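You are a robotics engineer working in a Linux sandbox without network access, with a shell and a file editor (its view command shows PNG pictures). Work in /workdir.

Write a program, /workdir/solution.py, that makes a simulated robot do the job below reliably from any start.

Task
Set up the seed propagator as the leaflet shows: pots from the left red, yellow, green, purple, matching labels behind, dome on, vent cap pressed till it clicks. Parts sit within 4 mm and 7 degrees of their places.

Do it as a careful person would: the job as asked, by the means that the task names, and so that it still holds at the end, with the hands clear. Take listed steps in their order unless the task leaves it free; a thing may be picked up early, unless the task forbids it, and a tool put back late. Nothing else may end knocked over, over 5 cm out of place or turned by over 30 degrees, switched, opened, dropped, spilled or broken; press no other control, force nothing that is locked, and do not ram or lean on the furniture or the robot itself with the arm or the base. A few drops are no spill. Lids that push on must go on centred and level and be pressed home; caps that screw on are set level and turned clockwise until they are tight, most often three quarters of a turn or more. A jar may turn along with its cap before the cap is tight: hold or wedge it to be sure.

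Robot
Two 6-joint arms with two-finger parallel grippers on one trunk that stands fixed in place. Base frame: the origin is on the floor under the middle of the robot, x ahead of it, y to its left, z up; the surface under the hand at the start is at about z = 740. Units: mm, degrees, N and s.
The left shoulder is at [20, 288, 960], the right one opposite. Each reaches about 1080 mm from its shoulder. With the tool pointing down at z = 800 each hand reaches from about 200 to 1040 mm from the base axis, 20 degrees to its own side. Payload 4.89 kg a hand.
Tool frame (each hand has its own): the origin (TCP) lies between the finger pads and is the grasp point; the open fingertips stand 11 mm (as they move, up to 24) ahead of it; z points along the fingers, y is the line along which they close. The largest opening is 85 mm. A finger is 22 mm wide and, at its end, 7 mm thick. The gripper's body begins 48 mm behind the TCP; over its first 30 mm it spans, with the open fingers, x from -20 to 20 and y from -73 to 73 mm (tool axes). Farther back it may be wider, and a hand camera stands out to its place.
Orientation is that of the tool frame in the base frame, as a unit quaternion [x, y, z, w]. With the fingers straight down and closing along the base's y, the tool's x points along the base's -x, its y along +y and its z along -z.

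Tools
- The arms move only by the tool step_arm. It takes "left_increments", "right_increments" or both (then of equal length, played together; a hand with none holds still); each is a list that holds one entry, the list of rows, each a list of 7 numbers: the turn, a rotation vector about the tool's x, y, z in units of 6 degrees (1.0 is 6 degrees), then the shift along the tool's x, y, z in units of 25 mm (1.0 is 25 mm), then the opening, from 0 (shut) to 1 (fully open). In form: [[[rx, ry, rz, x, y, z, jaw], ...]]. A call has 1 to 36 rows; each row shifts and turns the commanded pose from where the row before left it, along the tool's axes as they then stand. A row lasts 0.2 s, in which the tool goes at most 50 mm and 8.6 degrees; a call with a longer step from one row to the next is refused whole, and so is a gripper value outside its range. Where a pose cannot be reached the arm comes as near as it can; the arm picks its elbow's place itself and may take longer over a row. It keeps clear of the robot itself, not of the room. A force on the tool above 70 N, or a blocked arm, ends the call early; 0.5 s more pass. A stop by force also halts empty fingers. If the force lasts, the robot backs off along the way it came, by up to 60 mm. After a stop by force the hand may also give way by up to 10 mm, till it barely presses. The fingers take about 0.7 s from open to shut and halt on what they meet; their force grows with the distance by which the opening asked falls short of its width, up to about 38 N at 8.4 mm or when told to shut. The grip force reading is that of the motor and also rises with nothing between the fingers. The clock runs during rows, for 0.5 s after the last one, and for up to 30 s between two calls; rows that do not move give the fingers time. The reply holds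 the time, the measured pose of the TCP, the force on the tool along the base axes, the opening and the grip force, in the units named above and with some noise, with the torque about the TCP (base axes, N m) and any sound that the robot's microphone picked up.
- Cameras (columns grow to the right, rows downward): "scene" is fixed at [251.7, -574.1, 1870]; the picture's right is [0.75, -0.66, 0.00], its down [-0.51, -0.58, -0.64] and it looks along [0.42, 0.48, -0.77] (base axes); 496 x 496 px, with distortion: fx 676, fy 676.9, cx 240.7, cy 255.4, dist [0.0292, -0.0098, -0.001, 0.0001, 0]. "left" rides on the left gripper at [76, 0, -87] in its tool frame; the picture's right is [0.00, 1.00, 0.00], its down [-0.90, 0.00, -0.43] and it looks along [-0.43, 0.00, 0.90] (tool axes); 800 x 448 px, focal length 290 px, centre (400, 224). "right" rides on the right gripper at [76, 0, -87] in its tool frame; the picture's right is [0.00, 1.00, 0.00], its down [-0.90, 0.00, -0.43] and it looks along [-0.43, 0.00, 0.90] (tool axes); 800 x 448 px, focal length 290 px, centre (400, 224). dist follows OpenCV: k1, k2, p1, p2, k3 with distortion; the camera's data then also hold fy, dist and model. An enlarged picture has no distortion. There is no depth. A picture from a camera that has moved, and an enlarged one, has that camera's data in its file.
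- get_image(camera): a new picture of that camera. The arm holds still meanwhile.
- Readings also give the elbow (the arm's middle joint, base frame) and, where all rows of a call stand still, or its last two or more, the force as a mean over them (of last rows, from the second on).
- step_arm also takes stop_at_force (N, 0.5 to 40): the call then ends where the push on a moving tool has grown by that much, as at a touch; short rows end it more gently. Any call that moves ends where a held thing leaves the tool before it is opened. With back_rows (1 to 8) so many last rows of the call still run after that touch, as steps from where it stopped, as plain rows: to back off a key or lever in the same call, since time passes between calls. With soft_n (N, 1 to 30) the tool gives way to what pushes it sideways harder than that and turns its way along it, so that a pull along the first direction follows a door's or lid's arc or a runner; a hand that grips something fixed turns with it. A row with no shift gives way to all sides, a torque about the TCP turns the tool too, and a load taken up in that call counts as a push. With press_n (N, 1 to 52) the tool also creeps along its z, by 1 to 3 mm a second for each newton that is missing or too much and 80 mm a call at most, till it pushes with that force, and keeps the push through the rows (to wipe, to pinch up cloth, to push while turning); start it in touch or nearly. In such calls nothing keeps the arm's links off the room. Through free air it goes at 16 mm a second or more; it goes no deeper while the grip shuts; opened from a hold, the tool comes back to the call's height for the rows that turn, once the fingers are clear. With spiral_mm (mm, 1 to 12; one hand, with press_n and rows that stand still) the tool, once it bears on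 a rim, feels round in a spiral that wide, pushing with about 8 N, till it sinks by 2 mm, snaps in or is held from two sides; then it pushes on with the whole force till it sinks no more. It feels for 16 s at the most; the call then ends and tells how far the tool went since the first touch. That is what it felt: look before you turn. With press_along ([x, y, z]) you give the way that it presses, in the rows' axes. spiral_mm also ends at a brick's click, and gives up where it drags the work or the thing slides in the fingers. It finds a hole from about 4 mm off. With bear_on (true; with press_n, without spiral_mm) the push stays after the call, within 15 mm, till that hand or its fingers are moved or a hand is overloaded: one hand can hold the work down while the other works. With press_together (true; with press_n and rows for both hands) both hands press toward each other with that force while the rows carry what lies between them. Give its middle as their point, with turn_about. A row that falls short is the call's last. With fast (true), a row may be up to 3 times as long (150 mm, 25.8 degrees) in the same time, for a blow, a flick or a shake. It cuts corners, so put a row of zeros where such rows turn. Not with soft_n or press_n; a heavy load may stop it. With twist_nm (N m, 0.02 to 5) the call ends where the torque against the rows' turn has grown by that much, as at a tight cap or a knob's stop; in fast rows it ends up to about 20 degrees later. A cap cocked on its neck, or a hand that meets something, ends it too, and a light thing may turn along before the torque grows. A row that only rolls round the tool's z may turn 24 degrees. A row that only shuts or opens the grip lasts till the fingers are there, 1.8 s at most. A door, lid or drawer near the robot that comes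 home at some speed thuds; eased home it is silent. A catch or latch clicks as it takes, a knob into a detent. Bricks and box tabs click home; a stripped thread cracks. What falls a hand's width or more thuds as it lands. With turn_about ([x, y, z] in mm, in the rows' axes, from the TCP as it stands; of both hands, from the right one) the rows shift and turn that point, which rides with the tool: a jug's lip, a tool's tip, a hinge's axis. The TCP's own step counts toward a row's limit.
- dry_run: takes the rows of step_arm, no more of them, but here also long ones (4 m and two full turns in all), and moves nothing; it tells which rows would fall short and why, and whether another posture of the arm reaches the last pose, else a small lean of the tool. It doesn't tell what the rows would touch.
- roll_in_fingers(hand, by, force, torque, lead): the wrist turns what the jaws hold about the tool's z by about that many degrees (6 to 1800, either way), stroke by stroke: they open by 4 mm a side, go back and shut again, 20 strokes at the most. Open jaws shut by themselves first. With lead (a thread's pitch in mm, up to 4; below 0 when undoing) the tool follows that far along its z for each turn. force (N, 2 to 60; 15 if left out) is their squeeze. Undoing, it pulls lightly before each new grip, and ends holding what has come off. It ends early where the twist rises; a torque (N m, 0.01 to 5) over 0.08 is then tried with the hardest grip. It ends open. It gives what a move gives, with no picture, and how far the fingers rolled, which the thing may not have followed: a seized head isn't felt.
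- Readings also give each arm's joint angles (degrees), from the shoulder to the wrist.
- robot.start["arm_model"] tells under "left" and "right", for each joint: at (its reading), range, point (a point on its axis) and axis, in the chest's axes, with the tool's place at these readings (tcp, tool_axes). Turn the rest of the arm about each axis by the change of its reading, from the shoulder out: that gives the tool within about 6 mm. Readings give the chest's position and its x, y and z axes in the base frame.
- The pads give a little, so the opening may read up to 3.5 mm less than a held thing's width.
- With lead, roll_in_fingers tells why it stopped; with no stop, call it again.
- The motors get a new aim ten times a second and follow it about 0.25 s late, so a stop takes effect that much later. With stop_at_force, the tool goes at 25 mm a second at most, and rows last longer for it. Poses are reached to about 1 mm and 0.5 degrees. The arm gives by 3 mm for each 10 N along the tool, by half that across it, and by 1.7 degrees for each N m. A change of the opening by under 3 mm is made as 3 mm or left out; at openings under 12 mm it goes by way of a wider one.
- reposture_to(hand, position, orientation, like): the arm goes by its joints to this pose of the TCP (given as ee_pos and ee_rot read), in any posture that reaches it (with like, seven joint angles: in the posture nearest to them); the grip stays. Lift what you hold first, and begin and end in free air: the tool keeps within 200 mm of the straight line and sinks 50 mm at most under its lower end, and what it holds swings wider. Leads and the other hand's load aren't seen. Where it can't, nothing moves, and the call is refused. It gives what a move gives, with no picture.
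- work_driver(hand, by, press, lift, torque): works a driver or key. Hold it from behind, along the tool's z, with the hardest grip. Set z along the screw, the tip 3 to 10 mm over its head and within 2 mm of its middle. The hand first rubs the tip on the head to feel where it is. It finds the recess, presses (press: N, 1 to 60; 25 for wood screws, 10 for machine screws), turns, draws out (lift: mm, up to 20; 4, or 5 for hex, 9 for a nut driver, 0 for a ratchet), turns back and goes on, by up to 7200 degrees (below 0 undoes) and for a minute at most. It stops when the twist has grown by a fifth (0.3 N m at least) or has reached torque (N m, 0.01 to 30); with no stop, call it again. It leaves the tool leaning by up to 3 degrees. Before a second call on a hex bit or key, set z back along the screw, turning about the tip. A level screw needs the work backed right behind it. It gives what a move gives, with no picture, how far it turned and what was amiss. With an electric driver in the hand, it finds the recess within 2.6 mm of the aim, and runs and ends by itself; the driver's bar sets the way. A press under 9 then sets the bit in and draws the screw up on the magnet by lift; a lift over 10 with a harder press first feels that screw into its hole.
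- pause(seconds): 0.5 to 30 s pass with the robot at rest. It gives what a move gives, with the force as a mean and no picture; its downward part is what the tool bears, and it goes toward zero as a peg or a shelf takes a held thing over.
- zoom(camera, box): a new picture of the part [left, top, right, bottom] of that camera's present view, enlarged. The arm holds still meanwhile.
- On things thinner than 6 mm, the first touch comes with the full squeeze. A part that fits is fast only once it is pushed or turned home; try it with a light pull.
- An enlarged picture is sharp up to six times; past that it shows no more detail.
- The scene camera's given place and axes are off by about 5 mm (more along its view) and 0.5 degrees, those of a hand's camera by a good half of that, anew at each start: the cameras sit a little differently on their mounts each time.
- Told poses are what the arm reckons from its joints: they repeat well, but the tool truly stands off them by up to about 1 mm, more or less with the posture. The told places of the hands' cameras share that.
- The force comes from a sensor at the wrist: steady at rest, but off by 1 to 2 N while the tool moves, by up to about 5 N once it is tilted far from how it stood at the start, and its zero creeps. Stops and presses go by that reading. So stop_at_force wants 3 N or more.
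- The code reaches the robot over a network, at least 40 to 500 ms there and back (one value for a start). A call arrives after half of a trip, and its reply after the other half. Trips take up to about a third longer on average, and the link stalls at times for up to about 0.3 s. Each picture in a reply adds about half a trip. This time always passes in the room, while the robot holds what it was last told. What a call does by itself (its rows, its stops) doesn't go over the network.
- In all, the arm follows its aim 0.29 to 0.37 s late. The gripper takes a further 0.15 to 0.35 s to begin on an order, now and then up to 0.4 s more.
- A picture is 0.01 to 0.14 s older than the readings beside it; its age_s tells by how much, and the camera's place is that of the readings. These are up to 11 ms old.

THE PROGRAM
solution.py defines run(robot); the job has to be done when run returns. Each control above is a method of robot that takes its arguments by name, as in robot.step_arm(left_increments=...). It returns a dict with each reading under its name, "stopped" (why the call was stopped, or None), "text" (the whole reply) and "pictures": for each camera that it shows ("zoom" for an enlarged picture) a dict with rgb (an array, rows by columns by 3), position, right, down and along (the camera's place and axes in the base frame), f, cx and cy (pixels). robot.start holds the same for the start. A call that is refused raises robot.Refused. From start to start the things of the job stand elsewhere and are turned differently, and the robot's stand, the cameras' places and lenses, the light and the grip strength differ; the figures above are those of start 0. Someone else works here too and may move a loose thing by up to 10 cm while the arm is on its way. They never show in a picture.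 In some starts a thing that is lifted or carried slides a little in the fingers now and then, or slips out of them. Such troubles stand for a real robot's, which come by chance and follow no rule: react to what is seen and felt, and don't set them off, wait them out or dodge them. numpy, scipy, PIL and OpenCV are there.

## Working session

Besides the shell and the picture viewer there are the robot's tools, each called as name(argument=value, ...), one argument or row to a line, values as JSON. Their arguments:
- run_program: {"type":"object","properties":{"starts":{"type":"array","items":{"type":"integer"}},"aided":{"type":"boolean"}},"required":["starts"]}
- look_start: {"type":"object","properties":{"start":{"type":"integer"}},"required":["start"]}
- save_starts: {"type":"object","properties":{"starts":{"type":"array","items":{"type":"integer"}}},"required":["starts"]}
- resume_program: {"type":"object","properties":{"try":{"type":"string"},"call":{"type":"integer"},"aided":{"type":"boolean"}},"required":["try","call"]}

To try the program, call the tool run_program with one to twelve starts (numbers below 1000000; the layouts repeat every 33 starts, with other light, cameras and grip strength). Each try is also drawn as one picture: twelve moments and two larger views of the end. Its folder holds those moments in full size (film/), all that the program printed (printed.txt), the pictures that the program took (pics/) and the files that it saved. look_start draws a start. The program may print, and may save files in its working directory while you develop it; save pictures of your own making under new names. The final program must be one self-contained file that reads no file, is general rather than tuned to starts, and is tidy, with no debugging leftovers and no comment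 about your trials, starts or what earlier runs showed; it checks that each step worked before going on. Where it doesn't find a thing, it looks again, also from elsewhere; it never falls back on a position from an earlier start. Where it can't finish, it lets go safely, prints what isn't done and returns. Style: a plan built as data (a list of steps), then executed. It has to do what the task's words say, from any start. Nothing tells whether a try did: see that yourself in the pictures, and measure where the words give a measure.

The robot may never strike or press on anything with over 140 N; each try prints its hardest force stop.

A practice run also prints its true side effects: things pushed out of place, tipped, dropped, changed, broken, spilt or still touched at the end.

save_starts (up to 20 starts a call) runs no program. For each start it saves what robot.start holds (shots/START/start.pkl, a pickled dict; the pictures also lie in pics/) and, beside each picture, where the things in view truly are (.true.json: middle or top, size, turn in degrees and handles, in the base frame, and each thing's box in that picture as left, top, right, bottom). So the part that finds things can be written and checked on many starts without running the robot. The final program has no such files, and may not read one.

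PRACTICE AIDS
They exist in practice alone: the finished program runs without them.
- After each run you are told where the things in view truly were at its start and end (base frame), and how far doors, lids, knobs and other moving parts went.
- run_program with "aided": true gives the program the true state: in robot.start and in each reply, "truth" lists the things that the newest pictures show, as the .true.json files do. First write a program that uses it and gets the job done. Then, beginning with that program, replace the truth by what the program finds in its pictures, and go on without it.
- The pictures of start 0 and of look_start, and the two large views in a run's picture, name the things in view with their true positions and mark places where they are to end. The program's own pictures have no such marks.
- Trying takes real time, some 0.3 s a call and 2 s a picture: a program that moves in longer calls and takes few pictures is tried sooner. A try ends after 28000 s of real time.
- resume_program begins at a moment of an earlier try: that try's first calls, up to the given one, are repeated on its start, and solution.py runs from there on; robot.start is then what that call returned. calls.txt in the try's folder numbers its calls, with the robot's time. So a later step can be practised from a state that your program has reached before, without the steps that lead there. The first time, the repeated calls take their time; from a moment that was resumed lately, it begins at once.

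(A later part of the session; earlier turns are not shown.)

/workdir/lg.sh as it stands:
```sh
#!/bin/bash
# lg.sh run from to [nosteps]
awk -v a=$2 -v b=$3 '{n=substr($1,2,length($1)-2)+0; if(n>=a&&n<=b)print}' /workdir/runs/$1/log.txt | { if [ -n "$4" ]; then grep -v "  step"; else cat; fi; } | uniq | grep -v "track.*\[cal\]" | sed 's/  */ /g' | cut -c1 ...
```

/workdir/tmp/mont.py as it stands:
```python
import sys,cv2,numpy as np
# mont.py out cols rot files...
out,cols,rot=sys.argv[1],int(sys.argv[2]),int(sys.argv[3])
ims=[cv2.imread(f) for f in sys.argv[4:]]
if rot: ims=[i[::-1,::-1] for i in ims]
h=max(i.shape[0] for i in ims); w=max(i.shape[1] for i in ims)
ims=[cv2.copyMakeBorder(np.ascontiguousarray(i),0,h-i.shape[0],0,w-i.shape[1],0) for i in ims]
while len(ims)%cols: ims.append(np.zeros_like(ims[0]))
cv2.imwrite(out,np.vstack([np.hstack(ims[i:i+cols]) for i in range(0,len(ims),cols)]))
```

run_program(
  starts=[101,102,103,104,106,110,112,113,114,115,116,117],
)

```text
start 101: the program ran to its end; ended at 532 s after 274 calls; force stops 0; side effects: none; picture: runs/023_start101/film.png
truly, at the start (base frame, mm): stoneware trough middle [802.0, 240.0, 766.0], turned -90.0 degrees; pot plate middle [817.0, 476.0, 769.0], turned 0.0 degrees; clear dome middle [797.0, 669.0, 798.0], turned -29.0 degrees; red seedling pot middle [792.0, -63.0, 778.0], turned -90.0 degrees; tomato label middle [857.0, 23.0, 773.0], turned -90.0 degrees; yellow seedling pot middle [705.0, 23.0, 778.0], turned -90.0 degrees; pepper label middle [899.0, -63.0, 773.0], turned -90.0 degrees; green seedling pot middle [792.0, 23.0, 778.0], turned -90.0 degrees; basil label middle [857.0, -63.0, 773.0], turned -90.0 degrees; purple seedling pot middle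 [705.0, -63.0, 778.0], turned -90.0 degrees; eggplant label middle [899.0, 23.0, 773.0], turned -90.0 degrees; vent cap middle [945.0, -20.0, 760.0], turned -90.0 degrees; dome board middle [817.0, 540.0, 746.0], turned -90.0 degrees; seedling board middle [817.0, -20.0, 753.0], turned -90.0 degrees
truly, at the end (base frame, mm): stoneware trough middle [802.0, 240.0, 766.0], turned -90.0 degrees; pot plate middle [802.0, 240.0, 795.0], turned -90.0 degrees; clear dome middle [801.0, 240.0, 828.0], turned -90.0 degrees; red seedling pot middle [792.0, 351.0, 775.0], turned -20.0 degrees; tomato label middle [833.0, 351.0, 800.0], turned -89.0 degrees; yellow seedling pot middle [792.0, 285.0, 775.0], turned -110.0 degrees; pepper label middle [833.0, 285.0, 800.0], turned -89.0 degrees; green seedling pot middle [792.0, 194.0, 775.0], turned -30.0 degrees; basil label middle [833.0, 195.0, 800.0], turned -90.0 degrees; purple seedling pot middle [792.0, 129.0, 775.0], turned -110.0 degrees; eggplant label middle [833.0, 128.0, 800.0], turned -88.0 degrees; vent cap middle [801.0, 240.0, 876.0], turned -70.0 degrees
truly, parts that move: laundry lamp switch turns from -12 (shut) to 12 (open) degrees: 12 at the start, 12 to 12 on the way, 12 at the end
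calls 274 cpu 120

start 102: the program ran to its end; ended at 561 s after 272 calls; force stops 0; side effects: none; picture: runs/023_start102/film.png
truly, at the start (base frame, mm): stoneware trough middle [802.0, 140.0, 766.0], turned -90.0 degrees; pot plate middle [817.0, 376.0, 769.0], turned 0.0 degrees; clear dome middle [826.0, 498.0, 798.0], turned -178.0 degrees; red seedling pot middle [792.0, -163.0, 778.0], turned -90.0 degrees; tomato label middle [857.0, -77.0, 773.0], turned -90.0 degrees; yellow seedling pot middle [705.0, -77.0, 778.0], turned -90.0 degrees; pepper label middle [899.0, -163.0, 773.0], turned -90.0 degrees; green seedling pot middle [792.0, -77.0, 778.0], turned -90.0 degrees; basil label middle [857.0, -163.0, 773.0], turned -90.0 degrees; purple seedling pot middle [681.0, -150.0, 778.0], turned -99.0 degrees; eggplant label middle [899.0, -77.0, 773.0], turned -90.0 degrees; vent cap middle [945.0, -120.0, 760.0], turned -90.0 degrees; dome board middle [817.0, 440.0, 746.0], turned -90.0 degrees; seedling board middle [817.0, -120.0, 753.0], turned -90.0 degrees
truly, at the end (base frame, mm): stoneware trough middle [802.0, 140.0, 766.0], turned -90.0 degrees; pot plate middle [803.0, 140.0, 795.0], turned -90.0 degrees; clear dome middle [802.0, 139.0, 828.0], turned 90.0 degrees; red seedling pot middle [793.0, 250.0, 775.0], turned 70.0 degrees; tomato label middle [834.0, 251.0, 800.0], turned -91.0 degrees; yellow seedling pot middle [793.0, 185.0, 775.0], turned -111.0 degrees; pepper label middle [834.0, 185.0, 800.0], turned -90.0 degrees; green seedling pot middle [793.0, 95.0, 775.0], turned -20.0 degrees; basil label middle [834.0, 95.0, 800.0], turned -91.0 degrees; purple seedling pot middle [793.0,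 29.0, 775.0], turned -119.0 degrees; eggplant label middle [834.0, 29.0, 800.0], turned -91.0 degrees; vent cap middle [802.0, 139.0, 876.0], turned -70.0 degrees
calls 272 cpu 107

start 103: the program ran to its end; ended at 512 s after 270 calls; force stops 0; side effects: none; picture: runs/023_start103/film.png
truly, at the start (base frame, mm): stoneware trough middle [802.0, 140.0, 766.0], turned -90.0 degrees; pot plate middle [817.0, 376.0, 769.0], turned 0.0 degrees; clear dome middle [817.0, 504.0, 798.0], turned 0.0 degrees; red seedling pot middle [779.0, -175.0, 778.0], turned -118.0 degrees; tomato label middle [857.0, -77.0, 773.0], turned -90.0 degrees; yellow seedling pot middle [705.0, -77.0, 778.0], turned -90.0 degrees; pepper label middle [899.0, -163.0, 773.0], turned -90.0 degrees; green seedling pot middle [792.0, -77.0, 778.0], turned -90.0 degrees; basil label middle [857.0, -163.0, 773.0], turned -90.0 degrees; purple seedling pot middle [705.0, -163.0, 778.0], turned -90.0 degrees; eggplant label middle [899.0, -77.0, 773.0], turned -90.0 degrees; vent cap middle [945.0, -120.0, 760.0], turned -90.0 degrees; seedling board middle [817.0, -120.0, 753.0], turned -90.0 degrees; yellow t-shirt middle [987.0, -335.0, 746.0], its own corners (two of the hem, then the upper outer ends) [[821.0, -459.0, 742.0], [1153.0, -459.0, 742.0], [1055.0, -356.0, 745.0], [918.0, -351.0, 745.0]], the middle of its top edge [987.0, -435.0, 746.0], 51% lying open
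truly, at the end (base frame, mm): stoneware trough middle [802.0, 140.0, 766.0], turned -90.0 degrees; pot plate middle [803.0, 140.0, 795.0], turned -90.0 degrees; clear dome middle [803.0, 139.0, 828.0], turned -90.0 degrees; red seedling pot middle [794.0, 251.0, 775.0], turned -38.0 degrees; tomato label middle [834.0, 251.0, 800.0], turned -90.0 degrees; yellow seedling pot middle [793.0, 184.0, 775.0], turned -100.0 degrees; pepper label middle [834.0, 185.0, 800.0], turned -91.0 degrees; green seedling pot middle [793.0, 95.0, 775.0], turned -20.0 degrees; basil label middle [834.0, 95.0, 800.0], turned -91.0 degrees; purple seedling pot middle [793.0, 28.0, 775.0], turned -110.0 degrees; eggplant label middle [834.0, 29.0, 800.0], turned -91.0 degrees; vent cap middle [803.0, 139.0, 876.0], turned -71.0 degrees
calls 270 cpu 107

start 104: the program ran to its end; ended at 640 s after 299 calls; force stops 0; side effects: none; picture: runs/023_start104/film.png
truly, at the start (base frame, mm): stoneware trough middle [802.0, 240.0, 766.0], turned -90.0 degrees; pot plate middle [817.0, 476.0, 769.0], turned 0.0 degrees; clear dome middle [817.0, 604.0, 798.0], turned 0.0 degrees; red seedling pot middle [792.0, -63.0, 778.0], turned -90.0 degrees; tomato label middle [857.0, 23.0, 773.0], turned -90.0 degrees; yellow seedling pot middle [705.0, 23.0, 778.0], turned -90.0 degrees; pepper label middle [899.0, -63.0, 773.0], turned -90.0 degrees; green seedling pot middle [792.0, 23.0, 778.0], turned -90.0 degrees; basil label middle [857.0, -63.0, 773.0], turned -90.0 degrees; purple seedling pot middle [705.0, -63.0, 778.0], turned -90.0 degrees; eggplant label middle [899.0, 23.0, 773.0], turned -90.0 degrees; vent cap middle [934.0, -25.0, 760.0],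 turned -91.0 degrees
truly, at the end (base frame, mm): stoneware trough middle [802.0, 240.0, 766.0], turned -90.0 degrees; pot plate middle [803.0, 239.0, 795.0], turned -90.0 degrees; clear dome middle [803.0, 239.0, 828.0], turned -90.0 degrees; red seedling pot middle [793.0, 350.0, 775.0], turned -20.0 degrees; tomato label middle [834.0, 351.0, 800.0], turned -90.0 degrees; yellow seedling pot middle [793.0, 284.0, 775.0], turned -110.0 degrees; pepper label middle [834.0, 285.0, 800.0], turned -91.0 degrees; green seedling pot middle [793.0, 195.0, 775.0], turned -32.0 degrees; basil label middle [834.0, 195.0, 800.0], turned -90.0 degrees; purple seedling pot middle [793.0, 129.0, 775.0], turned -110.0 degrees; eggplant label middle [834.0, 128.0, 800.0], turned -90.0 degrees; vent cap middle [803.0, 239.0, 876.0], turned -80.0 degrees
[227] Trying to stick the purple label in: the purple label sits 2 mm and 6 degrees off its place.
calls 299 cpu 136

start 106: the program ran to its end; ended at 628 s after 290 calls; force stops 0; side effects: none; picture: runs/023_start106/film.png
truly, at the start (base frame, mm): stoneware trough middle [852.0, 40.0, 766.0], turned -90.0 degrees; pot plate middle [867.0, 276.0, 769.0], turned 0.0 degrees; clear dome middle [867.0, 404.0, 798.0], turned 0.0 degrees; red seedling pot middle [842.0, -263.0, 778.0], turned -90.0 degrees; tomato label middle [907.0, -177.0, 773.0], turned -90.0 degrees; yellow seedling pot middle [755.0, -177.0, 778.0], turned -90.0 degrees; pepper label middle [949.0, -263.0, 773.0], turned -90.0 degrees; green seedling pot middle [830.0, -186.0, 778.0], turned 162.0 degrees; basil label middle [907.0, -263.0, 773.0], turned -90.0 degrees; purple seedling pot middle [755.0, -263.0,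 778.0], turned -90.0 degrees; eggplant label middle [949.0, -177.0, 773.0], turned -90.0 degrees; vent cap middle [995.0, -220.0, 760.0], turned -90.0 degrees
truly, at the end (base frame, mm): stoneware trough middle [852.0, 40.0, 766.0], turned -90.0 degrees; pot plate middle [853.0, 40.0, 795.0], turned -90.0 degrees; clear dome middle [851.0, 39.0, 828.0], turned -90.0 degrees; red seedling pot middle [843.0, 152.0, 775.0], turned -4.0 degrees; tomato label middle [883.0, 152.0, 800.0], turned -91.0 degrees; yellow seedling pot middle [843.0, 86.0, 775.0], turned -100.0 degrees; pepper label middle [884.0, 85.0, 800.0], turned -90.0 degrees; green seedling pot middle [843.0, -4.0, 775.0], turned -168.0 degrees; basil label middle [884.0, -5.0, 800.0], turned -89.0 degrees; purple seedling pot middle [843.0, -71.0, 775.0], turned -140.0 degrees; eggplant label middle [884.0, -70.0, 800.0], turned -89.0 degrees; vent cap middle [851.0, 39.0, 876.0], turned -69.0 degrees
[86] Trying to set the red pot in: the red pot slipped out of the fingers.
calls 290 cpu 132

start 110: the program ran to its end; ended at 655 s after 270 calls; force stops 0; side effects: none; picture: runs/023_start110/film.png
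truly, at the start (base frame, mm): stoneware trough middle [802.0, 140.0, 766.0], turned -90.0 degrees; pot plate middle [817.0, 376.0, 769.0], turned 0.0 degrees; clear dome middle [817.0, 504.0, 798.0], turned 0.0 degrees; red seedling pot middle [789.0, -160.0, 778.0], turned -4.0 degrees; tomato label middle [855.0, -63.0, 773.0], turned -91.0 degrees; yellow seedling pot middle [693.0, -70.0, 778.0], turned 16.0 degrees; pepper label middle [895.0, -150.0, 773.0], turned -91.0 degrees; green seedling pot middle [790.0, -62.0, 778.0], turned -91.0 degrees; basil label middle [853.0, -149.0, 773.0], turned -91.0 degrees; purple seedling pot middle [707.0, -156.0, 778.0], turned -37.0 degrees; eggplant label middle [897.0, -64.0, 773.0], turned -91.0 degrees; vent cap middle [942.0, -108.0, 760.0], turned -91.0 degrees; dome board middle [817.0, 440.0, 746.0], turned -90.0 degrees; seedling board middle [814.0, -106.0, 753.0], turned -91.0 degrees
truly, at the end (base frame, mm): stoneware trough middle [802.0, 140.0, 766.0], turned -90.0 degrees; pot plate middle [802.0, 140.0, 795.0], turned -90.0 degrees; clear dome middle [803.0, 139.0, 828.0], turned -90.0 degrees; red seedling pot middle [793.0, 251.0, 775.0], turned 76.0 degrees; tomato label middle [833.0, 250.0, 800.0], turned -89.0 degrees; yellow seedling pot middle [793.0, 184.0, 775.0], turned 6.0 degrees; pepper label middle [834.0, 184.0, 800.0], turned -90.0 degrees; green seedling pot middle [793.0, 94.0, 775.0], turned -31.0 degrees; basil label middle [834.0, 95.0, 800.0], turned -90.0 degrees; purple seedling pot middle [793.0, 28.0, 775.0], turned -57.0 degrees; eggplant label middle [833.0, 28.0, 800.0], turned -89.0 degrees; vent cap middle [803.0, 139.0, 876.0], turned -71.0 degrees
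calls 270 cpu 109

start 112: the program ran to its end; ended at 597 s after 276 calls; force stops 0; side effects: none; picture: runs/023_start112/film.png
truly, at the start (base frame, mm): stoneware trough middle [802.0, 40.0, 766.0], turned -90.0 degrees; pot plate middle [815.0, 272.0, 769.0], turned 1.0 degrees; clear dome middle [812.0, 400.0, 798.0], turned 1.0 degrees; red seedling pot middle [790.0, -269.0, 778.0], turned -90.0 degrees; tomato label middle [854.0, -183.0, 773.0], turned -90.0 degrees; yellow seedling pot middle [717.0, -182.0, 778.0], turned 3.0 degrees; pepper label middle [897.0, -269.0, 773.0], turned -90.0 degrees; green seedling pot middle [811.0, -176.0, 778.0], turned -2.0 degrees; basil label middle [855.0, -269.0, 773.0], turned -90.0 degrees; purple seedling pot middle [703.0, -270.0, 778.0], turned -90.0 degrees; eggplant label middle [896.0, -183.0, 773.0], turned -90.0 degrees; vent cap middle [943.0, -226.0, 760.0], turned -90.0 degrees
truly, at the end (base frame, mm): stoneware trough middle [802.0, 40.0, 766.0], turned -90.0 degrees; pot plate middle [803.0, 40.0, 795.0], turned -90.0 degrees; clear dome middle [803.0, 41.0, 828.0], turned -90.0 degrees; red seedling pot middle [793.0, 151.0, 775.0], turned -50.0 degrees; tomato label middle [834.0, 151.0, 800.0], turned -90.0 degrees; yellow seedling pot middle [794.0, 85.0, 775.0], turned -7.0 degrees; pepper label middle [834.0, 86.0, 800.0], turned -90.0 degrees; green seedling pot middle [794.0, -5.0, 775.0], turned 28.0 degrees; basil label middle [834.0, -5.0, 800.0], turned -90.0 degrees; purple seedling pot middle [793.0, -71.0, 775.0], turned -40.0 degrees; eggplant label middle [834.0, -70.0, 800.0], turned -90.0 degrees; vent cap middle [803.0, 41.0, 876.0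], turned -121.0 degrees; dome board middle [814.0, 336.0, 746.0], turned -89.0 degrees
calls 276 cpu 108

start 113: the program ran to its end; ended at 546 s after 279 calls; force stops 0; side effects: none; picture: runs/023_start113/film.png
truly, at the start (base frame, mm): stoneware trough middle [802.0, 140.0, 766.0], turned -90.0 degrees; pot plate middle [736.0, 362.0, 769.0], turned -177.0 degrees; clear dome middle [817.0, 504.0, 798.0], turned 0.0 degrees; red seedling pot middle [792.0, -163.0, 778.0], turned -90.0 degrees; tomato label middle [857.0, -77.0, 773.0], turned -90.0 degrees; yellow seedling pot middle [705.0, -77.0, 778.0], turned -90.0 degrees; pepper label middle [899.0, -163.0, 773.0], turned -90.0 degrees; green seedling pot middle [792.0, -77.0, 778.0], turned -90.0 degrees; basil label middle [857.0, -163.0, 773.0], turned -90.0 degrees; purple seedling pot middle [705.0, -163.0, 778.0], turned -90.0 degrees; eggplant label middle [899.0, -77.0, 773.0], turned -90.0 degrees; vent cap middle [945.0, -120.0, 760.0], turned -90.0 degrees; seedling board middle [817.0, -120.0, 753.0], turned -90.0 degrees; dome board middle [817.0, 440.0, 746.0], turned -90.0 degrees
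truly, at the end (base frame, mm): stoneware trough middle [802.0, 140.0, 766.0], turned -90.0 degrees; pot plate middle [802.0, 141.0, 795.0], turned -90.0 degrees; clear dome middle [802.0, 140.0, 828.0], turned -90.0 degrees; red seedling pot middle [792.0, 251.0, 775.0], turned -10.0 degrees; tomato label middle [833.0, 252.0, 800.0], turned -89.0 degrees; yellow seedling pot middle [792.0, 185.0, 775.0], turned -100.0 degrees; pepper label middle [833.0, 186.0, 800.0], turned -90.0 degrees; green seedling pot middle [793.0, 96.0, 775.0], turned -56.0 degrees; basil label middle [833.0, 96.0, 800.0], turned -90.0 degrees; purple seedling pot middle [793.0, 29.0, 775.0], turned -110.0 degrees; eggplant label middle [834.0, 29.0, 800.0], turned -89.0 degrees; vent cap middle [802.0, 140.0, 876.0], turned -70.0 degrees
calls 279 cpu 122

start 114: the program ran to its end; ended at 536 s after 275 calls; force stops 0; side effects: none; picture: runs/023_start114/film.png
truly, at the start (base frame, mm): stoneware trough middle [802.0, 240.0, 766.0], turned -90.0 degrees; pot plate middle [817.0, 476.0, 769.0], turned 0.0 degrees; clear dome middle [817.0, 604.0, 798.0], turned 0.0 degrees; red seedling pot middle [778.0, -79.0, 778.0], turned -10.0 degrees; tomato label middle [857.0, 23.0, 773.0], turned -90.0 degrees; yellow seedling pot middle [705.0, 23.0, 778.0], turned -90.0 degrees; pepper label middle [899.0, -63.0, 773.0], turned -90.0 degrees; green seedling pot middle [792.0, 23.0, 778.0], turned -90.0 degrees; basil label middle [857.0, -63.0, 773.0], turned -90.0 degrees; purple seedling pot middle [705.0, -63.0, 778.0], turned -90.0 degrees; eggplant label middle [899.0, 23.0, 773.0], turned -90.0 degrees; vent cap middle [945.0, -20.0, 760.0],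 turned -90.0 degrees; dome board middle [817.0, 540.0, 746.0], turned -90.0 degrees
truly, at the end (base frame, mm): stoneware trough middle [802.0, 240.0, 766.0], turned -90.0 degrees; pot plate middle [803.0, 240.0, 795.0], turned -90.0 degrees; clear dome middle [801.0, 240.0, 828.0], turned -90.0 degrees; red seedling pot middle [793.0, 351.0, 775.0], turned 71.0 degrees; tomato label middle [834.0, 351.0, 800.0], turned -90.0 degrees; yellow seedling pot middle [793.0, 285.0, 775.0], turned -113.0 degrees; pepper label middle [834.0, 285.0, 800.0], turned -90.0 degrees; green seedling pot middle [793.0, 195.0, 775.0], turned -30.0 degrees; basil label middle [834.0, 195.0, 800.0], turned -90.0 degrees; purple seedling pot middle [793.0, 128.0, 775.0], turned -110.0 degrees; eggplant label middle [834.0, 128.0, 800.0], turned -89.0 degrees; vent cap middle [801.0, 240.0, 877.0], turned -70.0 degrees
calls 275 cpu 116

start 115: the program ran to its end; ended at 506 s after 267 calls; force stops 0; side effects: none; picture: runs/023_start115/film.png
truly, at the start (base frame, mm): stoneware trough middle [802.0, 190.0, 766.0], turned -90.0 degrees; pot plate middle [817.0, 426.0, 769.0], turned 0.0 degrees; clear dome middle [835.0, 621.0, 798.0], turned -25.0 degrees; red seedling pot middle [770.0, -110.0, 778.0], turned 86.0 degrees; tomato label middle [853.0, -24.0, 773.0], turned -91.0 degrees; yellow seedling pot middle [701.0, -21.0, 778.0], turned -91.0 degrees; pepper label middle [893.0, -110.0, 773.0], turned -91.0 degrees; green seedling pot middle [788.0, -22.0, 778.0], turned -91.0 degrees; basil label middle [851.0, -110.0, 773.0], turned -91.0 degrees; purple seedling pot middle [699.0, -107.0, 778.0], turned -91.0 degrees; eggplant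 label middle [895.0, -24.0, 773.0], turned -91.0 degrees; vent cap middle [940.0, -68.0, 760.0], turned -91.0 degrees; dome board middle [817.0, 490.0, 746.0], turned -90.0 degrees; seedling board middle [812.0, -66.0, 753.0], turned -91.0 degrees
truly, at the end (base frame, mm): stoneware trough middle [802.0, 190.0, 766.0], turned -90.0 degrees; pot plate middle [803.0, 190.0, 795.0], turned -90.0 degrees; clear dome middle [803.0, 191.0, 828.0], turned -90.0 degrees; red seedling pot middle [793.0, 301.0, 775.0], turned 165.0 degrees; tomato label middle [834.0, 301.0, 800.0], turned -89.0 degrees; yellow seedling pot middle [793.0, 235.0, 775.0], turned -111.0 degrees; pepper label middle [834.0, 235.0, 800.0], turned -88.0 degrees; green seedling pot middle [793.0, 145.0, 775.0], turned -31.0 degrees; basil label middle [834.0, 146.0, 800.0], turned -90.0 degrees; purple seedling pot middle [793.0, 79.0, 775.0], turned -111.0 degrees; eggplant label middle [834.0, 80.0, 800.0], turned -91.0 degrees; vent cap middle [803.0, 191.0, 876.0], turned -82.0 degrees
calls 267 cpu 114

start 116: the program ran to its end; ended at 653 s after 271 calls; force stops 0; side effects: none; picture: runs/023_start116/film.png
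truly, at the start (base frame, mm): stoneware trough middle [802.0, 140.0, 766.0], turned -90.0 degrees; pot plate middle [817.0, 376.0, 769.0], turned 0.0 degrees; clear dome middle [816.0, 575.0, 797.0], turned -165.0 degrees; red seedling pot middle [792.0, -163.0, 778.0], turned -90.0 degrees; tomato label middle [857.0, -77.0, 773.0], turned -90.0 degrees; yellow seedling pot middle [696.0, -87.0, 778.0], turned -179.0 degrees; pepper label middle [899.0, -163.0, 773.0], turned -90.0 degrees; green seedling pot middle [792.0, -77.0, 778.0], turned -90.0 degrees; basil label middle [857.0, -163.0, 773.0], turned -90.0 degrees; purple seedling pot middle [676.0, -170.0, 778.0], turned -144.0 degrees; eggplant label middle [899.0, -77.0, 773.0], turned -90.0 degrees; vent cap middle [945.0, -120.0, 760.0], turned -90.0 degrees; dome board middle [817.0, 440.0, 746.0], turned -90.0 degrees
truly, at the end (base frame, mm): stoneware trough middle [802.0, 140.0, 766.0], turned -90.0 degrees; pot plate middle [803.0, 139.0, 795.0], turned -90.0 degrees; clear dome middle [803.0, 139.0, 828.0], turned 90.0 degrees; red seedling pot middle [793.0, 251.0, 775.0], turned 70.0 degrees; tomato label middle [834.0, 250.0, 800.0], turned -89.0 degrees; yellow seedling pot middle [793.0, 184.0, 775.0], turned 171.0 degrees; pepper label middle [834.0, 185.0, 800.0], turned -91.0 degrees; green seedling pot middle [793.0, 94.0, 775.0], turned -20.0 degrees; basil label middle [834.0, 94.0, 800.0], turned -90.0 degrees; purple seedling pot middle [793.0, 28.0, 775.0], turned -164.0 degrees; eggplant label middle [834.0, 29.0, 800.0], turned -90.0 degrees; vent cap middle [802.0, 139.0, 877.0], turned -69.0 degrees
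calls 271 cpu 116

start 117: the program ran to its end; ended at 253 s after 114 calls; force stops 0; side effects: none; picture: runs/023_start117/film.png
truly, at the start (base frame, mm): stoneware trough middle [802.0, 140.0, 766.0], turned -90.0 degrees; pot plate middle [814.0, 367.0, 769.0], turned 0.0 degrees; clear dome middle [815.0, 495.0, 798.0], turned 0.0 degrees; red seedling pot middle [792.0, -163.0, 778.0], turned -90.0 degrees; tomato label middle [857.0, -77.0, 773.0], turned -90.0 degrees; yellow seedling pot middle [705.0, -77.0, 778.0], turned -90.0 degrees; pepper label middle [899.0, -163.0, 773.0], turned -90.0 degrees; green seedling pot middle [782.0, -78.0, 778.0], turned -28.0 degrees; basil label middle [857.0, -163.0, 773.0], turned -90.0 degrees; purple seedling pot middle [687.0, -153.0, 778.0], turned -15.0 degrees; eggplant label middle [899.0, -77.0, 773.0], turned -90.0 degrees; vent cap middle [945.0, -120.0, 760.0], turned -90.0 degrees; dome board middle [814.0, 431.0, 746.0], turned -90.0 degrees; seedling board middle [817.0, -120.0, 753.0], turned -90.0 degrees; yellow t-shirt middle [987.0, -335.0, 746.0], its own corners (two of the hem, then the upper outer ends) [[821.0, -459.0, 742.0], [1153.0, -459.0, 742.0], [1055.0, -356.0, 745.0], [918.0, -351.0, 745.0]], the middle of its top edge [987.0, -435.0, 746.0], 51% lying open
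truly, at the end (base frame, mm): stoneware trough middle [802.0, 140.0, 766.0], turned -90.0 degrees; pot plate middle [618.0, 241.0, 763.0], turned -91.0 degrees; clear dome middle [815.0, 495.0, 798.0], turned 0.0 degrees; red seedling pot middle [792.0, -163.0, 778.0], turned -90.0 degrees; tomato label middle [857.0, -77.0, 773.0], turned -90.0 degrees; yellow seedling pot middle [705.0, -77.0, 778.0], turned -90.0 degrees; pepper label middle [899.0, -163.0, 773.0], turned -90.0 degrees; green seedling pot middle [782.0, -78.0, 778.0], turned -28.0 degrees; basil label middle [857.0, -163.0, 773.0], turned -90.0 degrees; purple seedling pot middle [687.0, -153.0, 778.0], turned -15.0 degrees; eggplant label middle [899.0, -77.0, 773.0], turned -90.0 degrees; vent cap middle [945.0, -120.0, 760.0], turned -90.0 degrees
[55] Trying to set the plate into the trough: the plate doesn't show in the fingers.
[61] Trying to set the plate into the trough: the plate doesn't show in the fingers.
[67] Trying to set the plate into the trough: the plate doesn't show in the fingers.
[73] Trying to set the plate into the trough: the plate doesn't show in the fingers.
[79] Trying to set the plate into the trough: the plate doesn't show in the fingers.
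[85] Trying to set the plate into the trough: the plate doesn't show in the fingers.
[91] Trying to set the plate into the trough: the plate doesn't show in the fingers.
[97] Trying to set the plate into the trough: the plate doesn't show in the fingers.
[103] Trying to set the plate into the trough: the plate doesn't show in the fingers.
[109] Trying to set the plate into the trough: the plate doesn't show in the fingers.
[114] Not done: set the plate into the trough; set the red pot in; set the yellow pot in; set the green pot in; set the purple pot in; stick the red label in; stick the yellow label in; stick the green label in; stick the purple label in; look the pots and labels over; put the dome on; set the vent cap on; press the vent cap home; take the hands away
calls 114 cpu 56
```

```bash
cd /workdir && ./lg.sh 023_start117 36 62; ls runs/023_start117 | head -70 | tr '\n' ' '
```

```text
[36] track red pot OK h1.00 s0.99 c1.00 m0.80 [ 793. -159.5 761.1] -0.0 t0.2 
[36] track yellow pot OK h1.00 s0.98 c0.96 m0.81 [705.8 -73.2 762.1] 0.0 t0.2 
[36] track green pot OK h1.00 s1.00 c0.74 m0.77 [782.8 -74.3 761.3] -0.0 t0.3 
[36] track purple pot OK h1.00 s0.98 c0.86 m0.78 [ 687.9 -150. 761.3] -0.0 t0.2 
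[36] mount [-0.89 -0.09 9.91] [0.25 0.2 0.26] misfit 0.48 32 [('red pot', ''), ('yellow pot', ''), ('green pot', ''), ('purple pot', '')]
[36] mount [-0.87 -0.07 9.91] [0.25 0.2 0.26] misfit 0.48 32 [('red pot', ''), ('yellow pot', ''), ('green pot', ''), ('purple pot', '')]
[37] step right 19 [450.9, -350.4, 1000.7] F [0.4, 0.6, -0.2] w 85.2 t 90.8 
[38] step left 12 [780.4, 352.1, 1078.1] F [-0.3, 0.1, 0.2] w 85.2 t 94.0 
[39] search trough no h0.00 s0.00 c0.00 m0.00 [0. 0. 0.] 0.0 t0.0 
[39] search dome OK h1.00 s0.80 c1.00 m0.57 [815.2 496.1 751.6] 179.7 t0.5 
[39] search dome OK h1.00 s0.80 c1.00 m0.57 [816.8 498.4 746. ] 179.6 t0.6 
[39] search red label no h0.00 s0.00 c0.00 m0.00 [0. 0. 0.] 0.0 t0.0 
[39] search yellow label no h1.00 s0.44 c0.41 m0.25 [1145.9 389.9 752.5] 91.2 t0.1 
[39] search yellow label OK h1.00 s0.51 c0.40 m0.27 [1158. 392.7 740.1] 85.2 t0.1 
[39] search green label no h1.00 s0.39 c0.04 m0.13 [1098. 362.6 751.8] -175.8 t0.1 
[39] search green label no h1.00 s0.41 c0.03 m0.13 [1115.8 366.1 739.8] -175.5 t0.1 
[39] search purple label no h0.00 s0.00 c0.00 m0.00 [0. 0. 0.] 0.0 t0.0 
[39] search cap no h1.00 s0.30 c0.32 m0.12 [1162.5 396.3 751.4] -0.0 t0.0 
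[39] search cap no h1.00 s0.27 c0.36 m0.16 [1172. 397.3 740. ] -0.0 t0.0 
[40] step left 12 [784.2, 129.8, 1087.6] F [-0.7, -0.1, 0.6] w 85.2 t 109.8 
[41] search trough OK h1.00 s0.98 c1.00 m0.73 [802.9 140.2 740.2] 90.0 t0.0 
[41] search red label OK h1.00 s0.82 c0.88 m0.53 [857.9 -77.1 752. ] 89.6 t0.1 
[41] search red label OK h1.00 s0.82 c0.87 m0.56 [862.6 -84.1 739.8] 89.1 t0.1 
[41] search yellow label OK h1.00 s0.84 c0.93 m0.60 [ 900.2 -162.9 752. ] 90.4 t0.1 
[41] search yellow label OK h1.00 s0.76 c0.92 m0.60 [ 906.2 -171.9 739.9] 89.8 t0.2 
[41] search green label OK h1.00 s0.82 c0.94 m0.59 [ 858.1 -163.1 751.8] 90.3 t0.1 
[41] search green label OK h1.00 s0.82 c0.94 m0.61 [ 862.7 -172.6 739.9] 90.3 t0.2 
[41] search purple label OK h1.00 s0.84 c0.94 m0.63 [899.7 -75.8 752.7] 89.6 t0.1 
[41] search purple label OK h1.00 s0.84 c0.92 m0.61 [906. -83. 740.3] 87.8 t0.1 
[41] search cap OK h1.00 s0.89 c0.89 m0.71 [ 946.1 -120. 751.6] 0.0 t0.0 
[41] search cap OK h1.00 s0.74 c0.89 m0.67 [ 952.1 -126.1 740.9] 0.0 t0.1 
[41] route plate 3 [-0. -0. 33.] left w 10 slant 0 rel 0 yaw 90 turn 0 0s
[42] step left 7 [805.8, 210.9, 975.7] F [-0.4, -0.4, -0.1] w 85.2 t 124.2 
[44] step left 7 [803.9, 70.0, 974.2] F [0.1, -0.5, -0.5] w 85.2 t 126.9 
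[45] track trough OK h1.00 s0.99 c0.95 m0.75 [803.1 140.1 740.1] -90.0 t0.1 
[45] route plate 3 [-0. -0. 33.] left w 10 slant 0 rel 0 yaw 90 turn 0 0s
[46] step left 15 [815.5, 366.8, 830.4] F [-0.2, -0.4, 0.1] w 22.5 t 131.7 
[47] track plate OK h0.89 s1.00 c1.00 m0.79 [815.1 367.6 752.1] -0.4 t0.1 
[47] track plate OK h0.89 s1.00 c1.00 m0.79 [815.1 367.6 752.1] -0.4 t0.0 
[48] step left 1 [816.5, 367.4, 817.3] F [-0.4, -0.3, -0.2] w 22.5 t 133.6 
[49] step left 11 {'stop_at_force': 6.0} [814.5, 367.2, 785.2] F [-0.2, -0.9, -0.4] w 22.5 t 136.7 
[50] track plate OK h0.74 s0.91 c1.00 m0.80 [815.1 367.4 752.1] -0.4 t0.1 
[51] step left 1 [814.4, 367.3, 785.3] F [-0.4, -0.7, -0.6] w 9.9 t 138.8 
[52] step left 6 [814.4, 367.2, 802.5] F [-0.7, -0.3, -1.2] w 9.9 t 140.9 
[53] step left 6 [814.7, 367.2, 842.3] F [-0.3, -0.8, -1.8] w 9.9 t 143.4 
[54] step left 15 [804.0, 140.6, 846.3] F [-0.7, -0.5, -0.8] w 9.9 t 147.2 
[55] track plate no h0.77 s0.11 c1.00 m0.12 [803.3 140.4 812.4] -90.2 t1.4 
[55] track plate no h0.77 s0.23 c1.00 m0.21 [803.7 140.7 804.9] -90.0 t6.3 
[55] PRINT Trying to set the plate into the trough: the plate doesn't show in the fingers.
[56] step left 9 [882.3, 210.6, 985.1] F [0.0, -0.9, -1.4] w 9.9 t 150.8 
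[58] step left 9 [835.5, 39.9, 985.4] F [-0.1, -1.1, -1.2] w 9.9 t 154.0 
[59] track trough OK h0.61 s0.96 c0.95 m0.73 [803.1 140.1 739.9] -90.0 t0.1 
[60] step left 9 [804.1, 139.8, 845.9] F [0.1, -0.7, 0.3] w 9.9 t 157.6 
[61] track plate no h0.77 s0.17 c1.00 m0.14 [803.2 139.8 812.2] -91.0 t1.3 
[61] track plate no h0.77 s0.24 c1.00 m0.21 [801.9 139.8 804.2] -90.1 t2.7 
[61] PRINT Trying to set the plate into the trough: the plate doesn't show in the fingers.
[62] step left 9 [882.3, 212.0, 983.3] F [0.4, -0.9, -1.1] w 9.9 t 161.1 
calls.txt film film.png log.txt ov003.jpg ov005.jpg ov007.jpg ov009.jpg ov011.jpg ov013.jpg ov015.jpg ov017.jpg ov020.jpg ov022.jpg ov024.jpg ov026.jpg ov028.jpg ov030.jpg ov032.jpg ov034.jpg ov036.jpg ov039.jpg ov041.jpg ov043.jpg ov045.jpg ov047.jpg ov050.jpg ov055.jpg ov057.jpg ov059.jpg ov061.jpg ov063.jpg ov065.jpg ov067.jpg ov069.jpg ov071.jpg ov073.jpg ov075.jpg ov077.jpg ov079.jpg ov081.jpg ov083.jpg ov085.jpg ov087.jpg ov089.jpg ov091.jpg ov093.jpg ov095.jpg ov097.jpg ov099.jpg ov101.jpg ov103.jpg ov105.jpg ov107.jpg ov109.jpg pics printed.txt rec.pkl solution.py 
```

```bash
cd /workdir && ./lg.sh 023_start104 215 262; ./lg.sh 023_start106 80 110 x
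```

```text
[215] step left 1 [897.9, 22.4, 796.4] F [-0.4, 1.6, 0.6] w 38.0 t 479.7 
[216] step left 6 [898.1, 22.7, 814.3] F [0.9, 0.4, 0.5] w 38.0 t 481.8 
[217] step left 1 [898.3, 22.7, 821.8] F [-0.5, -0.3, 0.4] w 38.0 t 483.1 
[218] step left 8 [832.1, 129.0, 886.2] F [-0.5, 0.4, 1.0] w 38.0 t 485.6 
[219] track purple label OK h0.72 s0.81 c1.00 m0.73 [834.2 128.5 842.2] -89.4 t0.8 
[219] track purple label OK h0.73 s0.79 c1.00 m0.72 [834.3 128.4 842.1] -89.6 t1.0 
[220] track propagator OK h0.53 s0.92 c1.00 m0.77 [804. 240.1 740.2] -90.2 t0.0 
[220] track plate OK h0.25 s0.84 c1.00 m0.78 [804.8 240. 778.3] -90.1 t0.0 
[221] step left 8 [832.9, 129.1, 844.5] F [0.7, 0.6, 1.0] w 38.0 t 489.7 
[222] track purple label OK h0.70 s0.93 c0.97 m0.75 [835.7 128.7 800.5] -90.0 t0.3 
[222] track purple label OK h0.73 s0.82 c0.97 m0.73 [835.7 128.7 800.4] -90.2 t0.3 
[223] track propagator OK h0.44 s0.97 c1.00 m0.77 [803.9 240.1 740.2] -90.2 t0.0 
[223] track plate OK h0.22 s0.98 c1.00 m0.77 [804.8 240. 778.4] -90.1 t0.0 
[224] step left 14 {'stop_at_force': 6.0} [833.1, 128.8, 823.3] F [0.4, -0.3, 1.6] w 38.0 t 495.2 stopped in row 14 (left hand): TOUCH 
[224] PRINT gap purple label -0.1
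[225] step left 1 [833.1, 128.8, 823.3] F [0.0, -0.3, 0.6] w 44.1 t 497.3 
[226] step left 8 [833.1, 129.0, 870.1] F [-0.5, 0.7, 0.8] w 44.1 t 499.9 
[227] track propagator OK h0.42 s0.92 c1.00 m0.77 [804. 240. 740.4] -90.2 t0.0 
[227] track plate OK h0.16 s0.75 c1.00 m0.68 [804.9 239.9 778.4] -90.2 t0.0 
[227] track purple label OK h1.00 s0.90 c0.90 m0.69 [836.1 128.7 779.4] -90.8 t0.2 
[227] track purple label OK h0.92 s1.00 c0.90 m0.77 [838.6 128.4 777.7] -91.0 t5.5 
[227] PRINT seat purple label [111.3 34. -0.7] 5.5 True
[227] PRINT Trying to stick the purple label in: the purple label sits 2 mm and 6 degrees off its place.
[227] route purple label 2 [-0. -0. 43.] left w 38 slant 5 rel 0 yaw -1 turn 0 0s
[228] step left 1 [834.2, 129.8, 864.3] F [0.2, 0.5, 0.0] w 50.0 t 502.9 
[229] track purple label OK h0.90 s0.96 c0.89 m0.78 [838.5 128.7 777.4] -91.0 t5.3 
[229] track purple label OK h0.90 s0.96 c0.89 m0.79 [838.5 128.7 777.3] -91.0 t5.3 
[230] step left 1 [834.2, 129.6, 849.6] F [0.0, 0.8, 0.3] w 50.0 t 504.6 
[231] step left 10 {'stop_at_force': 6.0} [835.3, 128.9, 820.5] F [0.3, 0.8, -0.1] w 50.0 t 507.6 
[232] track purple label OK h0.92 s0.96 c1.00 m0.79 [838.8 128.7 777.6] -90.8 t5.1 
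[232] track purple label OK h0.92 s0.96 c1.00 m0.79 [838.8 128.8 777.6] -90.7 t5.1 
[233] step left 1 [835.0, 128.9, 820.4] F [0.2, 0.4, 0.7] w 38.0 t 509.7 
[234] step left 6 [834.8, 128.9, 837.9] F [-0.2, 0.0, -0.7] w 38.0 t 511.8 
[235] step left 1 [834.7, 128.6, 845.9] F [-0.1, 0.0, 0.2] w 38.0 t 513.0 
[236] step left 5 [835.9, 128.7, 885.3] F [0.7, -0.4, -1.1] w 38.0 t 514.9 
[237] track purple label OK h0.78 s0.73 c1.00 m0.64 [835.9 128.5 842.5] -90.0 t0.3 
[237] track purple label OK h0.70 s0.89 c1.00 m0.71 [832.8 128.5 844.4] -90.3 t6.1 
[238] track propagator OK h0.49 s0.92 c1.00 m0.75 [804. 240. 740.1] -90.2 t0.0 
[238] track plate OK h0.23 s0.77 c1.00 m0.70 [804.9 239.6 778.2] -90.1 t0.0 
[239] step left 8 [835.2, 128.5, 841.2] F [-0.3, 0.4, 0.7] w 38.0 t 519.0 
[240] track purple label OK h0.72 s0.90 c1.00 m0.75 [836.3 128.2 800. ] -90.3 t0.1 
[240] track purple label OK h0.72 s0.88 c1.00 m0.75 [836.3 128.3 799.9] -90.2 t0.1 
[241] track propagator OK h0.43 s0.93 c1.00 m0.76 [803.8 240. 740.2] -90.2 t0.0 
[241] track plate OK h0.20 s0.82 c1.00 m0.71 [804.6 239.5 778.4] -90.1 t0.0 
[242] step left 14 {'stop_at_force': 6.0} [833.8, 128.8, 820.0] F [-1.5, 1.0, 5.9] w 38.0 t 524.1 
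[242] PRINT gap purple label -0.6
[243] step left 1 [833.8, 128.8, 820.0] F [-0.2, 0.7, 0.2] w 43.7 t 526.0 
[244] step left 8 [833.1, 129.9, 866.3] F [0.1, 1.2, 0.2] w 43.7 t 528.5 
[245] track propagator OK h0.42 s0.90 c1.00 m0.75 [803.8 239.9 740.2] -90.2 t0.1 
[245] track plate OK h0.13 s0.79 c1.00 m0.65 [804.7 239.3 778.4] -90.1 t0.0 
[245] track purple label OK h1.00 s0.89 c0.86 m0.66 [835.1 128.2 779.5] -90.2 t0.2 
[245] track purple label OK h0.90 s0.98 c0.84 m0.77 [837.8 127.9 777.6] -90.4 t5.4 
[245] PRINT seat purple label [111.4 33.3 -0.8] 5.4 True
[246] step left 7 [830.0, 296.5, 923.3] F [0.1, -0.3, -0.4] w 85.3 t 532.0 
[248] step left 6 [830.8, 181.8, 923.5] F [0.1, 0.9, 0.3] w 85.3 t 534.6 
[249] track propagator OK h1.00 s0.87 c1.00 m0.74 [803.7 240. 740.3] -90.2 t0.0 
[249] track red pot OK h1.00 s0.96 c1.00 m0.79 [795.4 350.8 749.3] 69.7 t0.1 
[249] track red pot OK h1.00 s0.96 c1.00 m0.80 [795.5 350.9 749.2] 69.7 t0.3 
[249] PRINT seat red pot [-111.3 -9.2 -29.1] 0.2 False
[249] track red label OK h1.00 s0.91 c0.96 m0.70 [835.8 350.9 779.5] -90.4 t0.2 
[249] track red label OK h1.00 s0.90 c0.96 m0.69 [835.7 351. 779.6] -90.3 t0.4 
[249] PRINT seat red label [-111.5 31.2 1.1] 0.4 False
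[249] track yellow pot OK h1.00 s0.97 c0.98 m0.83 [795.2 284.7 749.5] -20.1 t0.0 
[249] track yellow pot OK h1.00 s0.97 c0.98 m0.83 [795.3 284.6 749.5] -20.1 t0.1 
[249] PRINT seat yellow pot [-45.2 -9.3 -29. ] 0.0 False
[249] track yellow label OK h1.00 s0.90 c0.86 m0.74 [835.8 284.8 779.6] -90.5 t0.3 
[249] track yellow label OK h1.00 s0.91 c0.86 m0.74 [835.6 284.8 779.8] -90.5 t0.4 
[249] PRINT seat yellow label [-45.4 31.2 1.2] 0.6 False
[249] track green pot OK h1.00 s0.97 c0.86 m0.76 [794.6 195.4 749.5] 59.9 t0.1 
[249] track green pot OK h1.00 s0.97 c0.85 m0.76 [794.7 195.6 749.6] 59.9 t0.2 
[249] PRINT seat green pot [ 44. -9.9 -28.9] 0.1 False
[249] track green label OK h1.00 s0.91 c0.72 m0.68 [835.7 194.8 779.5] -90.5 t0.1 
[249] track green label OK h1.00 s0.92 c0.72 m0.68 [835.7 194.8 779.6] -90.5 t0.1 
[249] PRINT seat green label [44.6 31.3 1.1] 0.5 False
[249] track purple pot OK h1.00 s0.97 c0.88 m0.82 [794.6 129.4 749.6] -20.3 t0.0 
[249] track purple pot OK h1.00 s0.97 c0.88 m0.82 [794.7 129.5 749.7] -20.3 t0.0 
[249] PRINT seat purple pot [110. -9.8 -28.8] 0.0 False
[249] track purple label OK h0.96 s0.83 c0.64 m0.56 [835.3 128.1 779. ] -90.4 t0.1 
[249] track purple label OK h0.96 s0.82 c0.65 m0.57 [835.2 128.1 779. ] -90.4 t0.2 
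[249] PRINT seat purple label [111.4 30.8 0.5] 0.3 False
[249] route dome 3 [-0. -0. 93.] left w 38 slant 1 rel 0 yaw 89 turn 0 0s
[250] step left 15 [817.0, 603.6, 889.9] F [0.3, 0.0, 0.3] w 50.4 t 543.6 
[251] track dome OK h1.00 s0.88 c1.00 m0.68 [818.7 604.1 753.2] -0.1 t0.2 
[251] track dome OK h1.00 s0.88 c1.00 m0.67 [819.3 604.1 753.1] -0.2 t0.4 
[252] step left 1 [819.2, 603.9, 874.5] F [-0.5, -0.1, 0.5] w 50.4 t 545.5 
[253] step left 10 {'stop_at_force': 6.0} [819.0, 603.7, 846.5] F [0.2, -0.2, -0.2] w 50.4 t 548.4 
[254] track dome OK h0.96 s0.90 c1.00 m0.67 [818.7 604.3 752.5] -0.1 t0.2 
[255] step left 1 [818.9, 603.6, 846.7] F [0.1, 0.2, -0.3] w 38.0 t 552.0 
[256] step left 6 [818.4, 603.9, 864.1] F [0.0, -0.2, -2.1] w 38.0 t 554.1 
[257] step left 7 [818.9, 604.2, 928.1] F [0.3, 0.0, -0.7] w 38.0 t 557.9 
[258] step left 16 [805.4, 239.4, 938.1] F [-0.1, 0.7, -1.8] w 38.0 t 562.1 
[259] track dome OK h0.90 s0.88 c1.00 m0.66 [807. 239.1 844.3] -89.6 t0.3 
[259] track dome OK h0.90 s0.87 c1.00 m0.66 [807. 239.1 844.3] -89.6 t0.3 
[260] track propagator OK h0.99 s0.86 c1.00 m0.59 [803.6 239.9 740.5] -90.1 t0.0 
[260] track plate OK h0.38 s0.64 c1.00 m0.48 [804.4 239.6 778.5] -90.2 t0.0 
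[261] step left 9 [803.6, 239.7, 892.8] F [0.0, 0.9, -1.2] w 38.0 t 566.6 
[262] track dome OK h0.88 s0.88 c1.00 m0.64 [804.8 240. 799. ] -90.4 t0.3 
[80] track red pot OK h1.00 s0.98 c0.99 m0.85 [ 841.9 -264. 752.7] -0.0 t0.1 
[80] track red pot OK h1.00 s0.98 c0.99 m0.85 [ 841.9 -264. 752.7] 0.0 t0.1 
[83] track red pot OK h1.00 s0.97 c0.94 m0.85 [ 841.9 -263.8 752.3] -0.0 t0.1 
[83] track red pot OK h1.00 s0.97 c0.94 m0.85 [ 841.9 -263.8 752.3] 0.0 t0.1 
[86] PRINT Trying to set the red pot in: the red pot slipped out of the fingers.
[92] search red pot OK h1.00 s0.95 c0.99 m0.84 [ 841.5 -249.8 752.7] 0.0 t0.0 
[92] search red pot OK h1.00 s0.53 c0.99 m0.75 [ 844.6 -253.7 741. ] 0.0 t0.0 
[92] search red pot OK h1.00 s0.92 c1.00 m0.83 [ 842. -249.8 752.4] -0.0 t0.1 
[92] search red pot no h1.00 s0.50 c1.00 m0.75 [ 848.2 -249.4 741. ] -0.0 t0.1 
[92] track red pot OK h1.00 s0.95 c0.99 m0.83 [ 841.6 -250.1 752.5] 0.0 t0.2 
[92] track red pot no h1.00 s0.41 c0.93 m0.64 [ 843.7 -254.7 745.7] -0.0 t4.7 
[92] track red pot OK h1.00 s0.94 c0.99 m0.83 [ 841.7 -250.1 752.5] 0.0 t0.2 
[92] search_fallen red pot OK h1.00 s0.96 c0.99 m0.82 [ 841.9 -250.3 752.5] 137.5 t0.5 
[92] route red pot 17 [ 6. 0. 60.] right w 52 slant 30 rel 30 yaw -42 turn 310 2s
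[94] track red pot OK h1.00 s1.00 c0.98 m0.89 [ 841.8 -249.6 752.7] 137.5 t0.0 
[97] track red pot OK h0.97 s0.99 c0.94 m0.87 [ 841.7 -249.6 752.7] 137.5 t0.0 
[102] track red pot OK h0.86 s0.92 c0.94 m0.67 [839.9 151.6 812.5] -139.8 t3.1 
[102] track red pot OK h0.86 s0.92 c0.94 m0.68 [840.1 151.8 812.4] -139.8 t3.1 
[103] track propagator OK h0.38 s0.98 c1.00 m0.80 [851.9 38.8 740.7] -90.1 t0.0 
[103] track plate OK h0.37 s0.98 c1.00 m0.87 [851.9 39.2 778.7] -90.0 t0.0 
[105] track red pot OK h0.87 s0.90 c0.92 m0.65 [842.1 150. 789.5] -139.9 t0.4 
[105] track red pot OK h0.87 s0.90 c0.92 m0.65 [842.1 150.1 789.5] -140.0 t0.4 
[106] track propagator OK h0.35 s0.96 c1.00 m0.82 [851.7 39. 740.7] -90.0 t0.0 
[106] track plate OK h0.33 s0.94 c1.00 m0.87 [851.7 39.4 778.8] -90.0 t0.0 
[107] PRINT gap red pot 0.2
[110] track propagator OK h0.39 s0.93 c1.00 m0.80 [851.6 38.9 740.7] -90.1 t0.0 
[110] track plate OK h0.32 s0.94 c1.00 m0.82 [851.6 39.3 778.8] -90.0 t0.0 
[110] track red pot OK h1.00 s0.99 c0.99 m0.80 [842.7 150.6 749.7] -139.9 t0.1 
[110] track red pot OK h1.00 s0.99 c1.00 m0.80 [842.8 150.7 749.6] -139.9 t0.2 
[110] PRINT seat red pot [-111.2 -8.9 -29.1] 0.1 False
[110] route yellow pot 4 [-1. 1. 58.] left w 52 slant 5 rel 5 yaw -30 turn 80 1s
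```

View /workdir/runs/023_start117/ov055.jpg

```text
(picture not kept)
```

```bash
cd /workdir && python3 tmp/mont.py tmp/m.png 2 0 runs/023_start117/ov050.jpg runs/023_start117/ov057.jpg runs/023_start117/ov059.jpg runs/023_start117/ov061.jpg; grep -n "" runs/023_start117/calls.txt | sed -n 50,56p | cut -c1-250
```

```text
50:50 136.9 s zoom
51:51 138.8 s step_arm
52:52 140.9 s step_arm
53:53 143.4 s step_arm
54:54 147.2 s step_arm
55:55 147.5 s zoom
56:56 150.8 s step_arm
```

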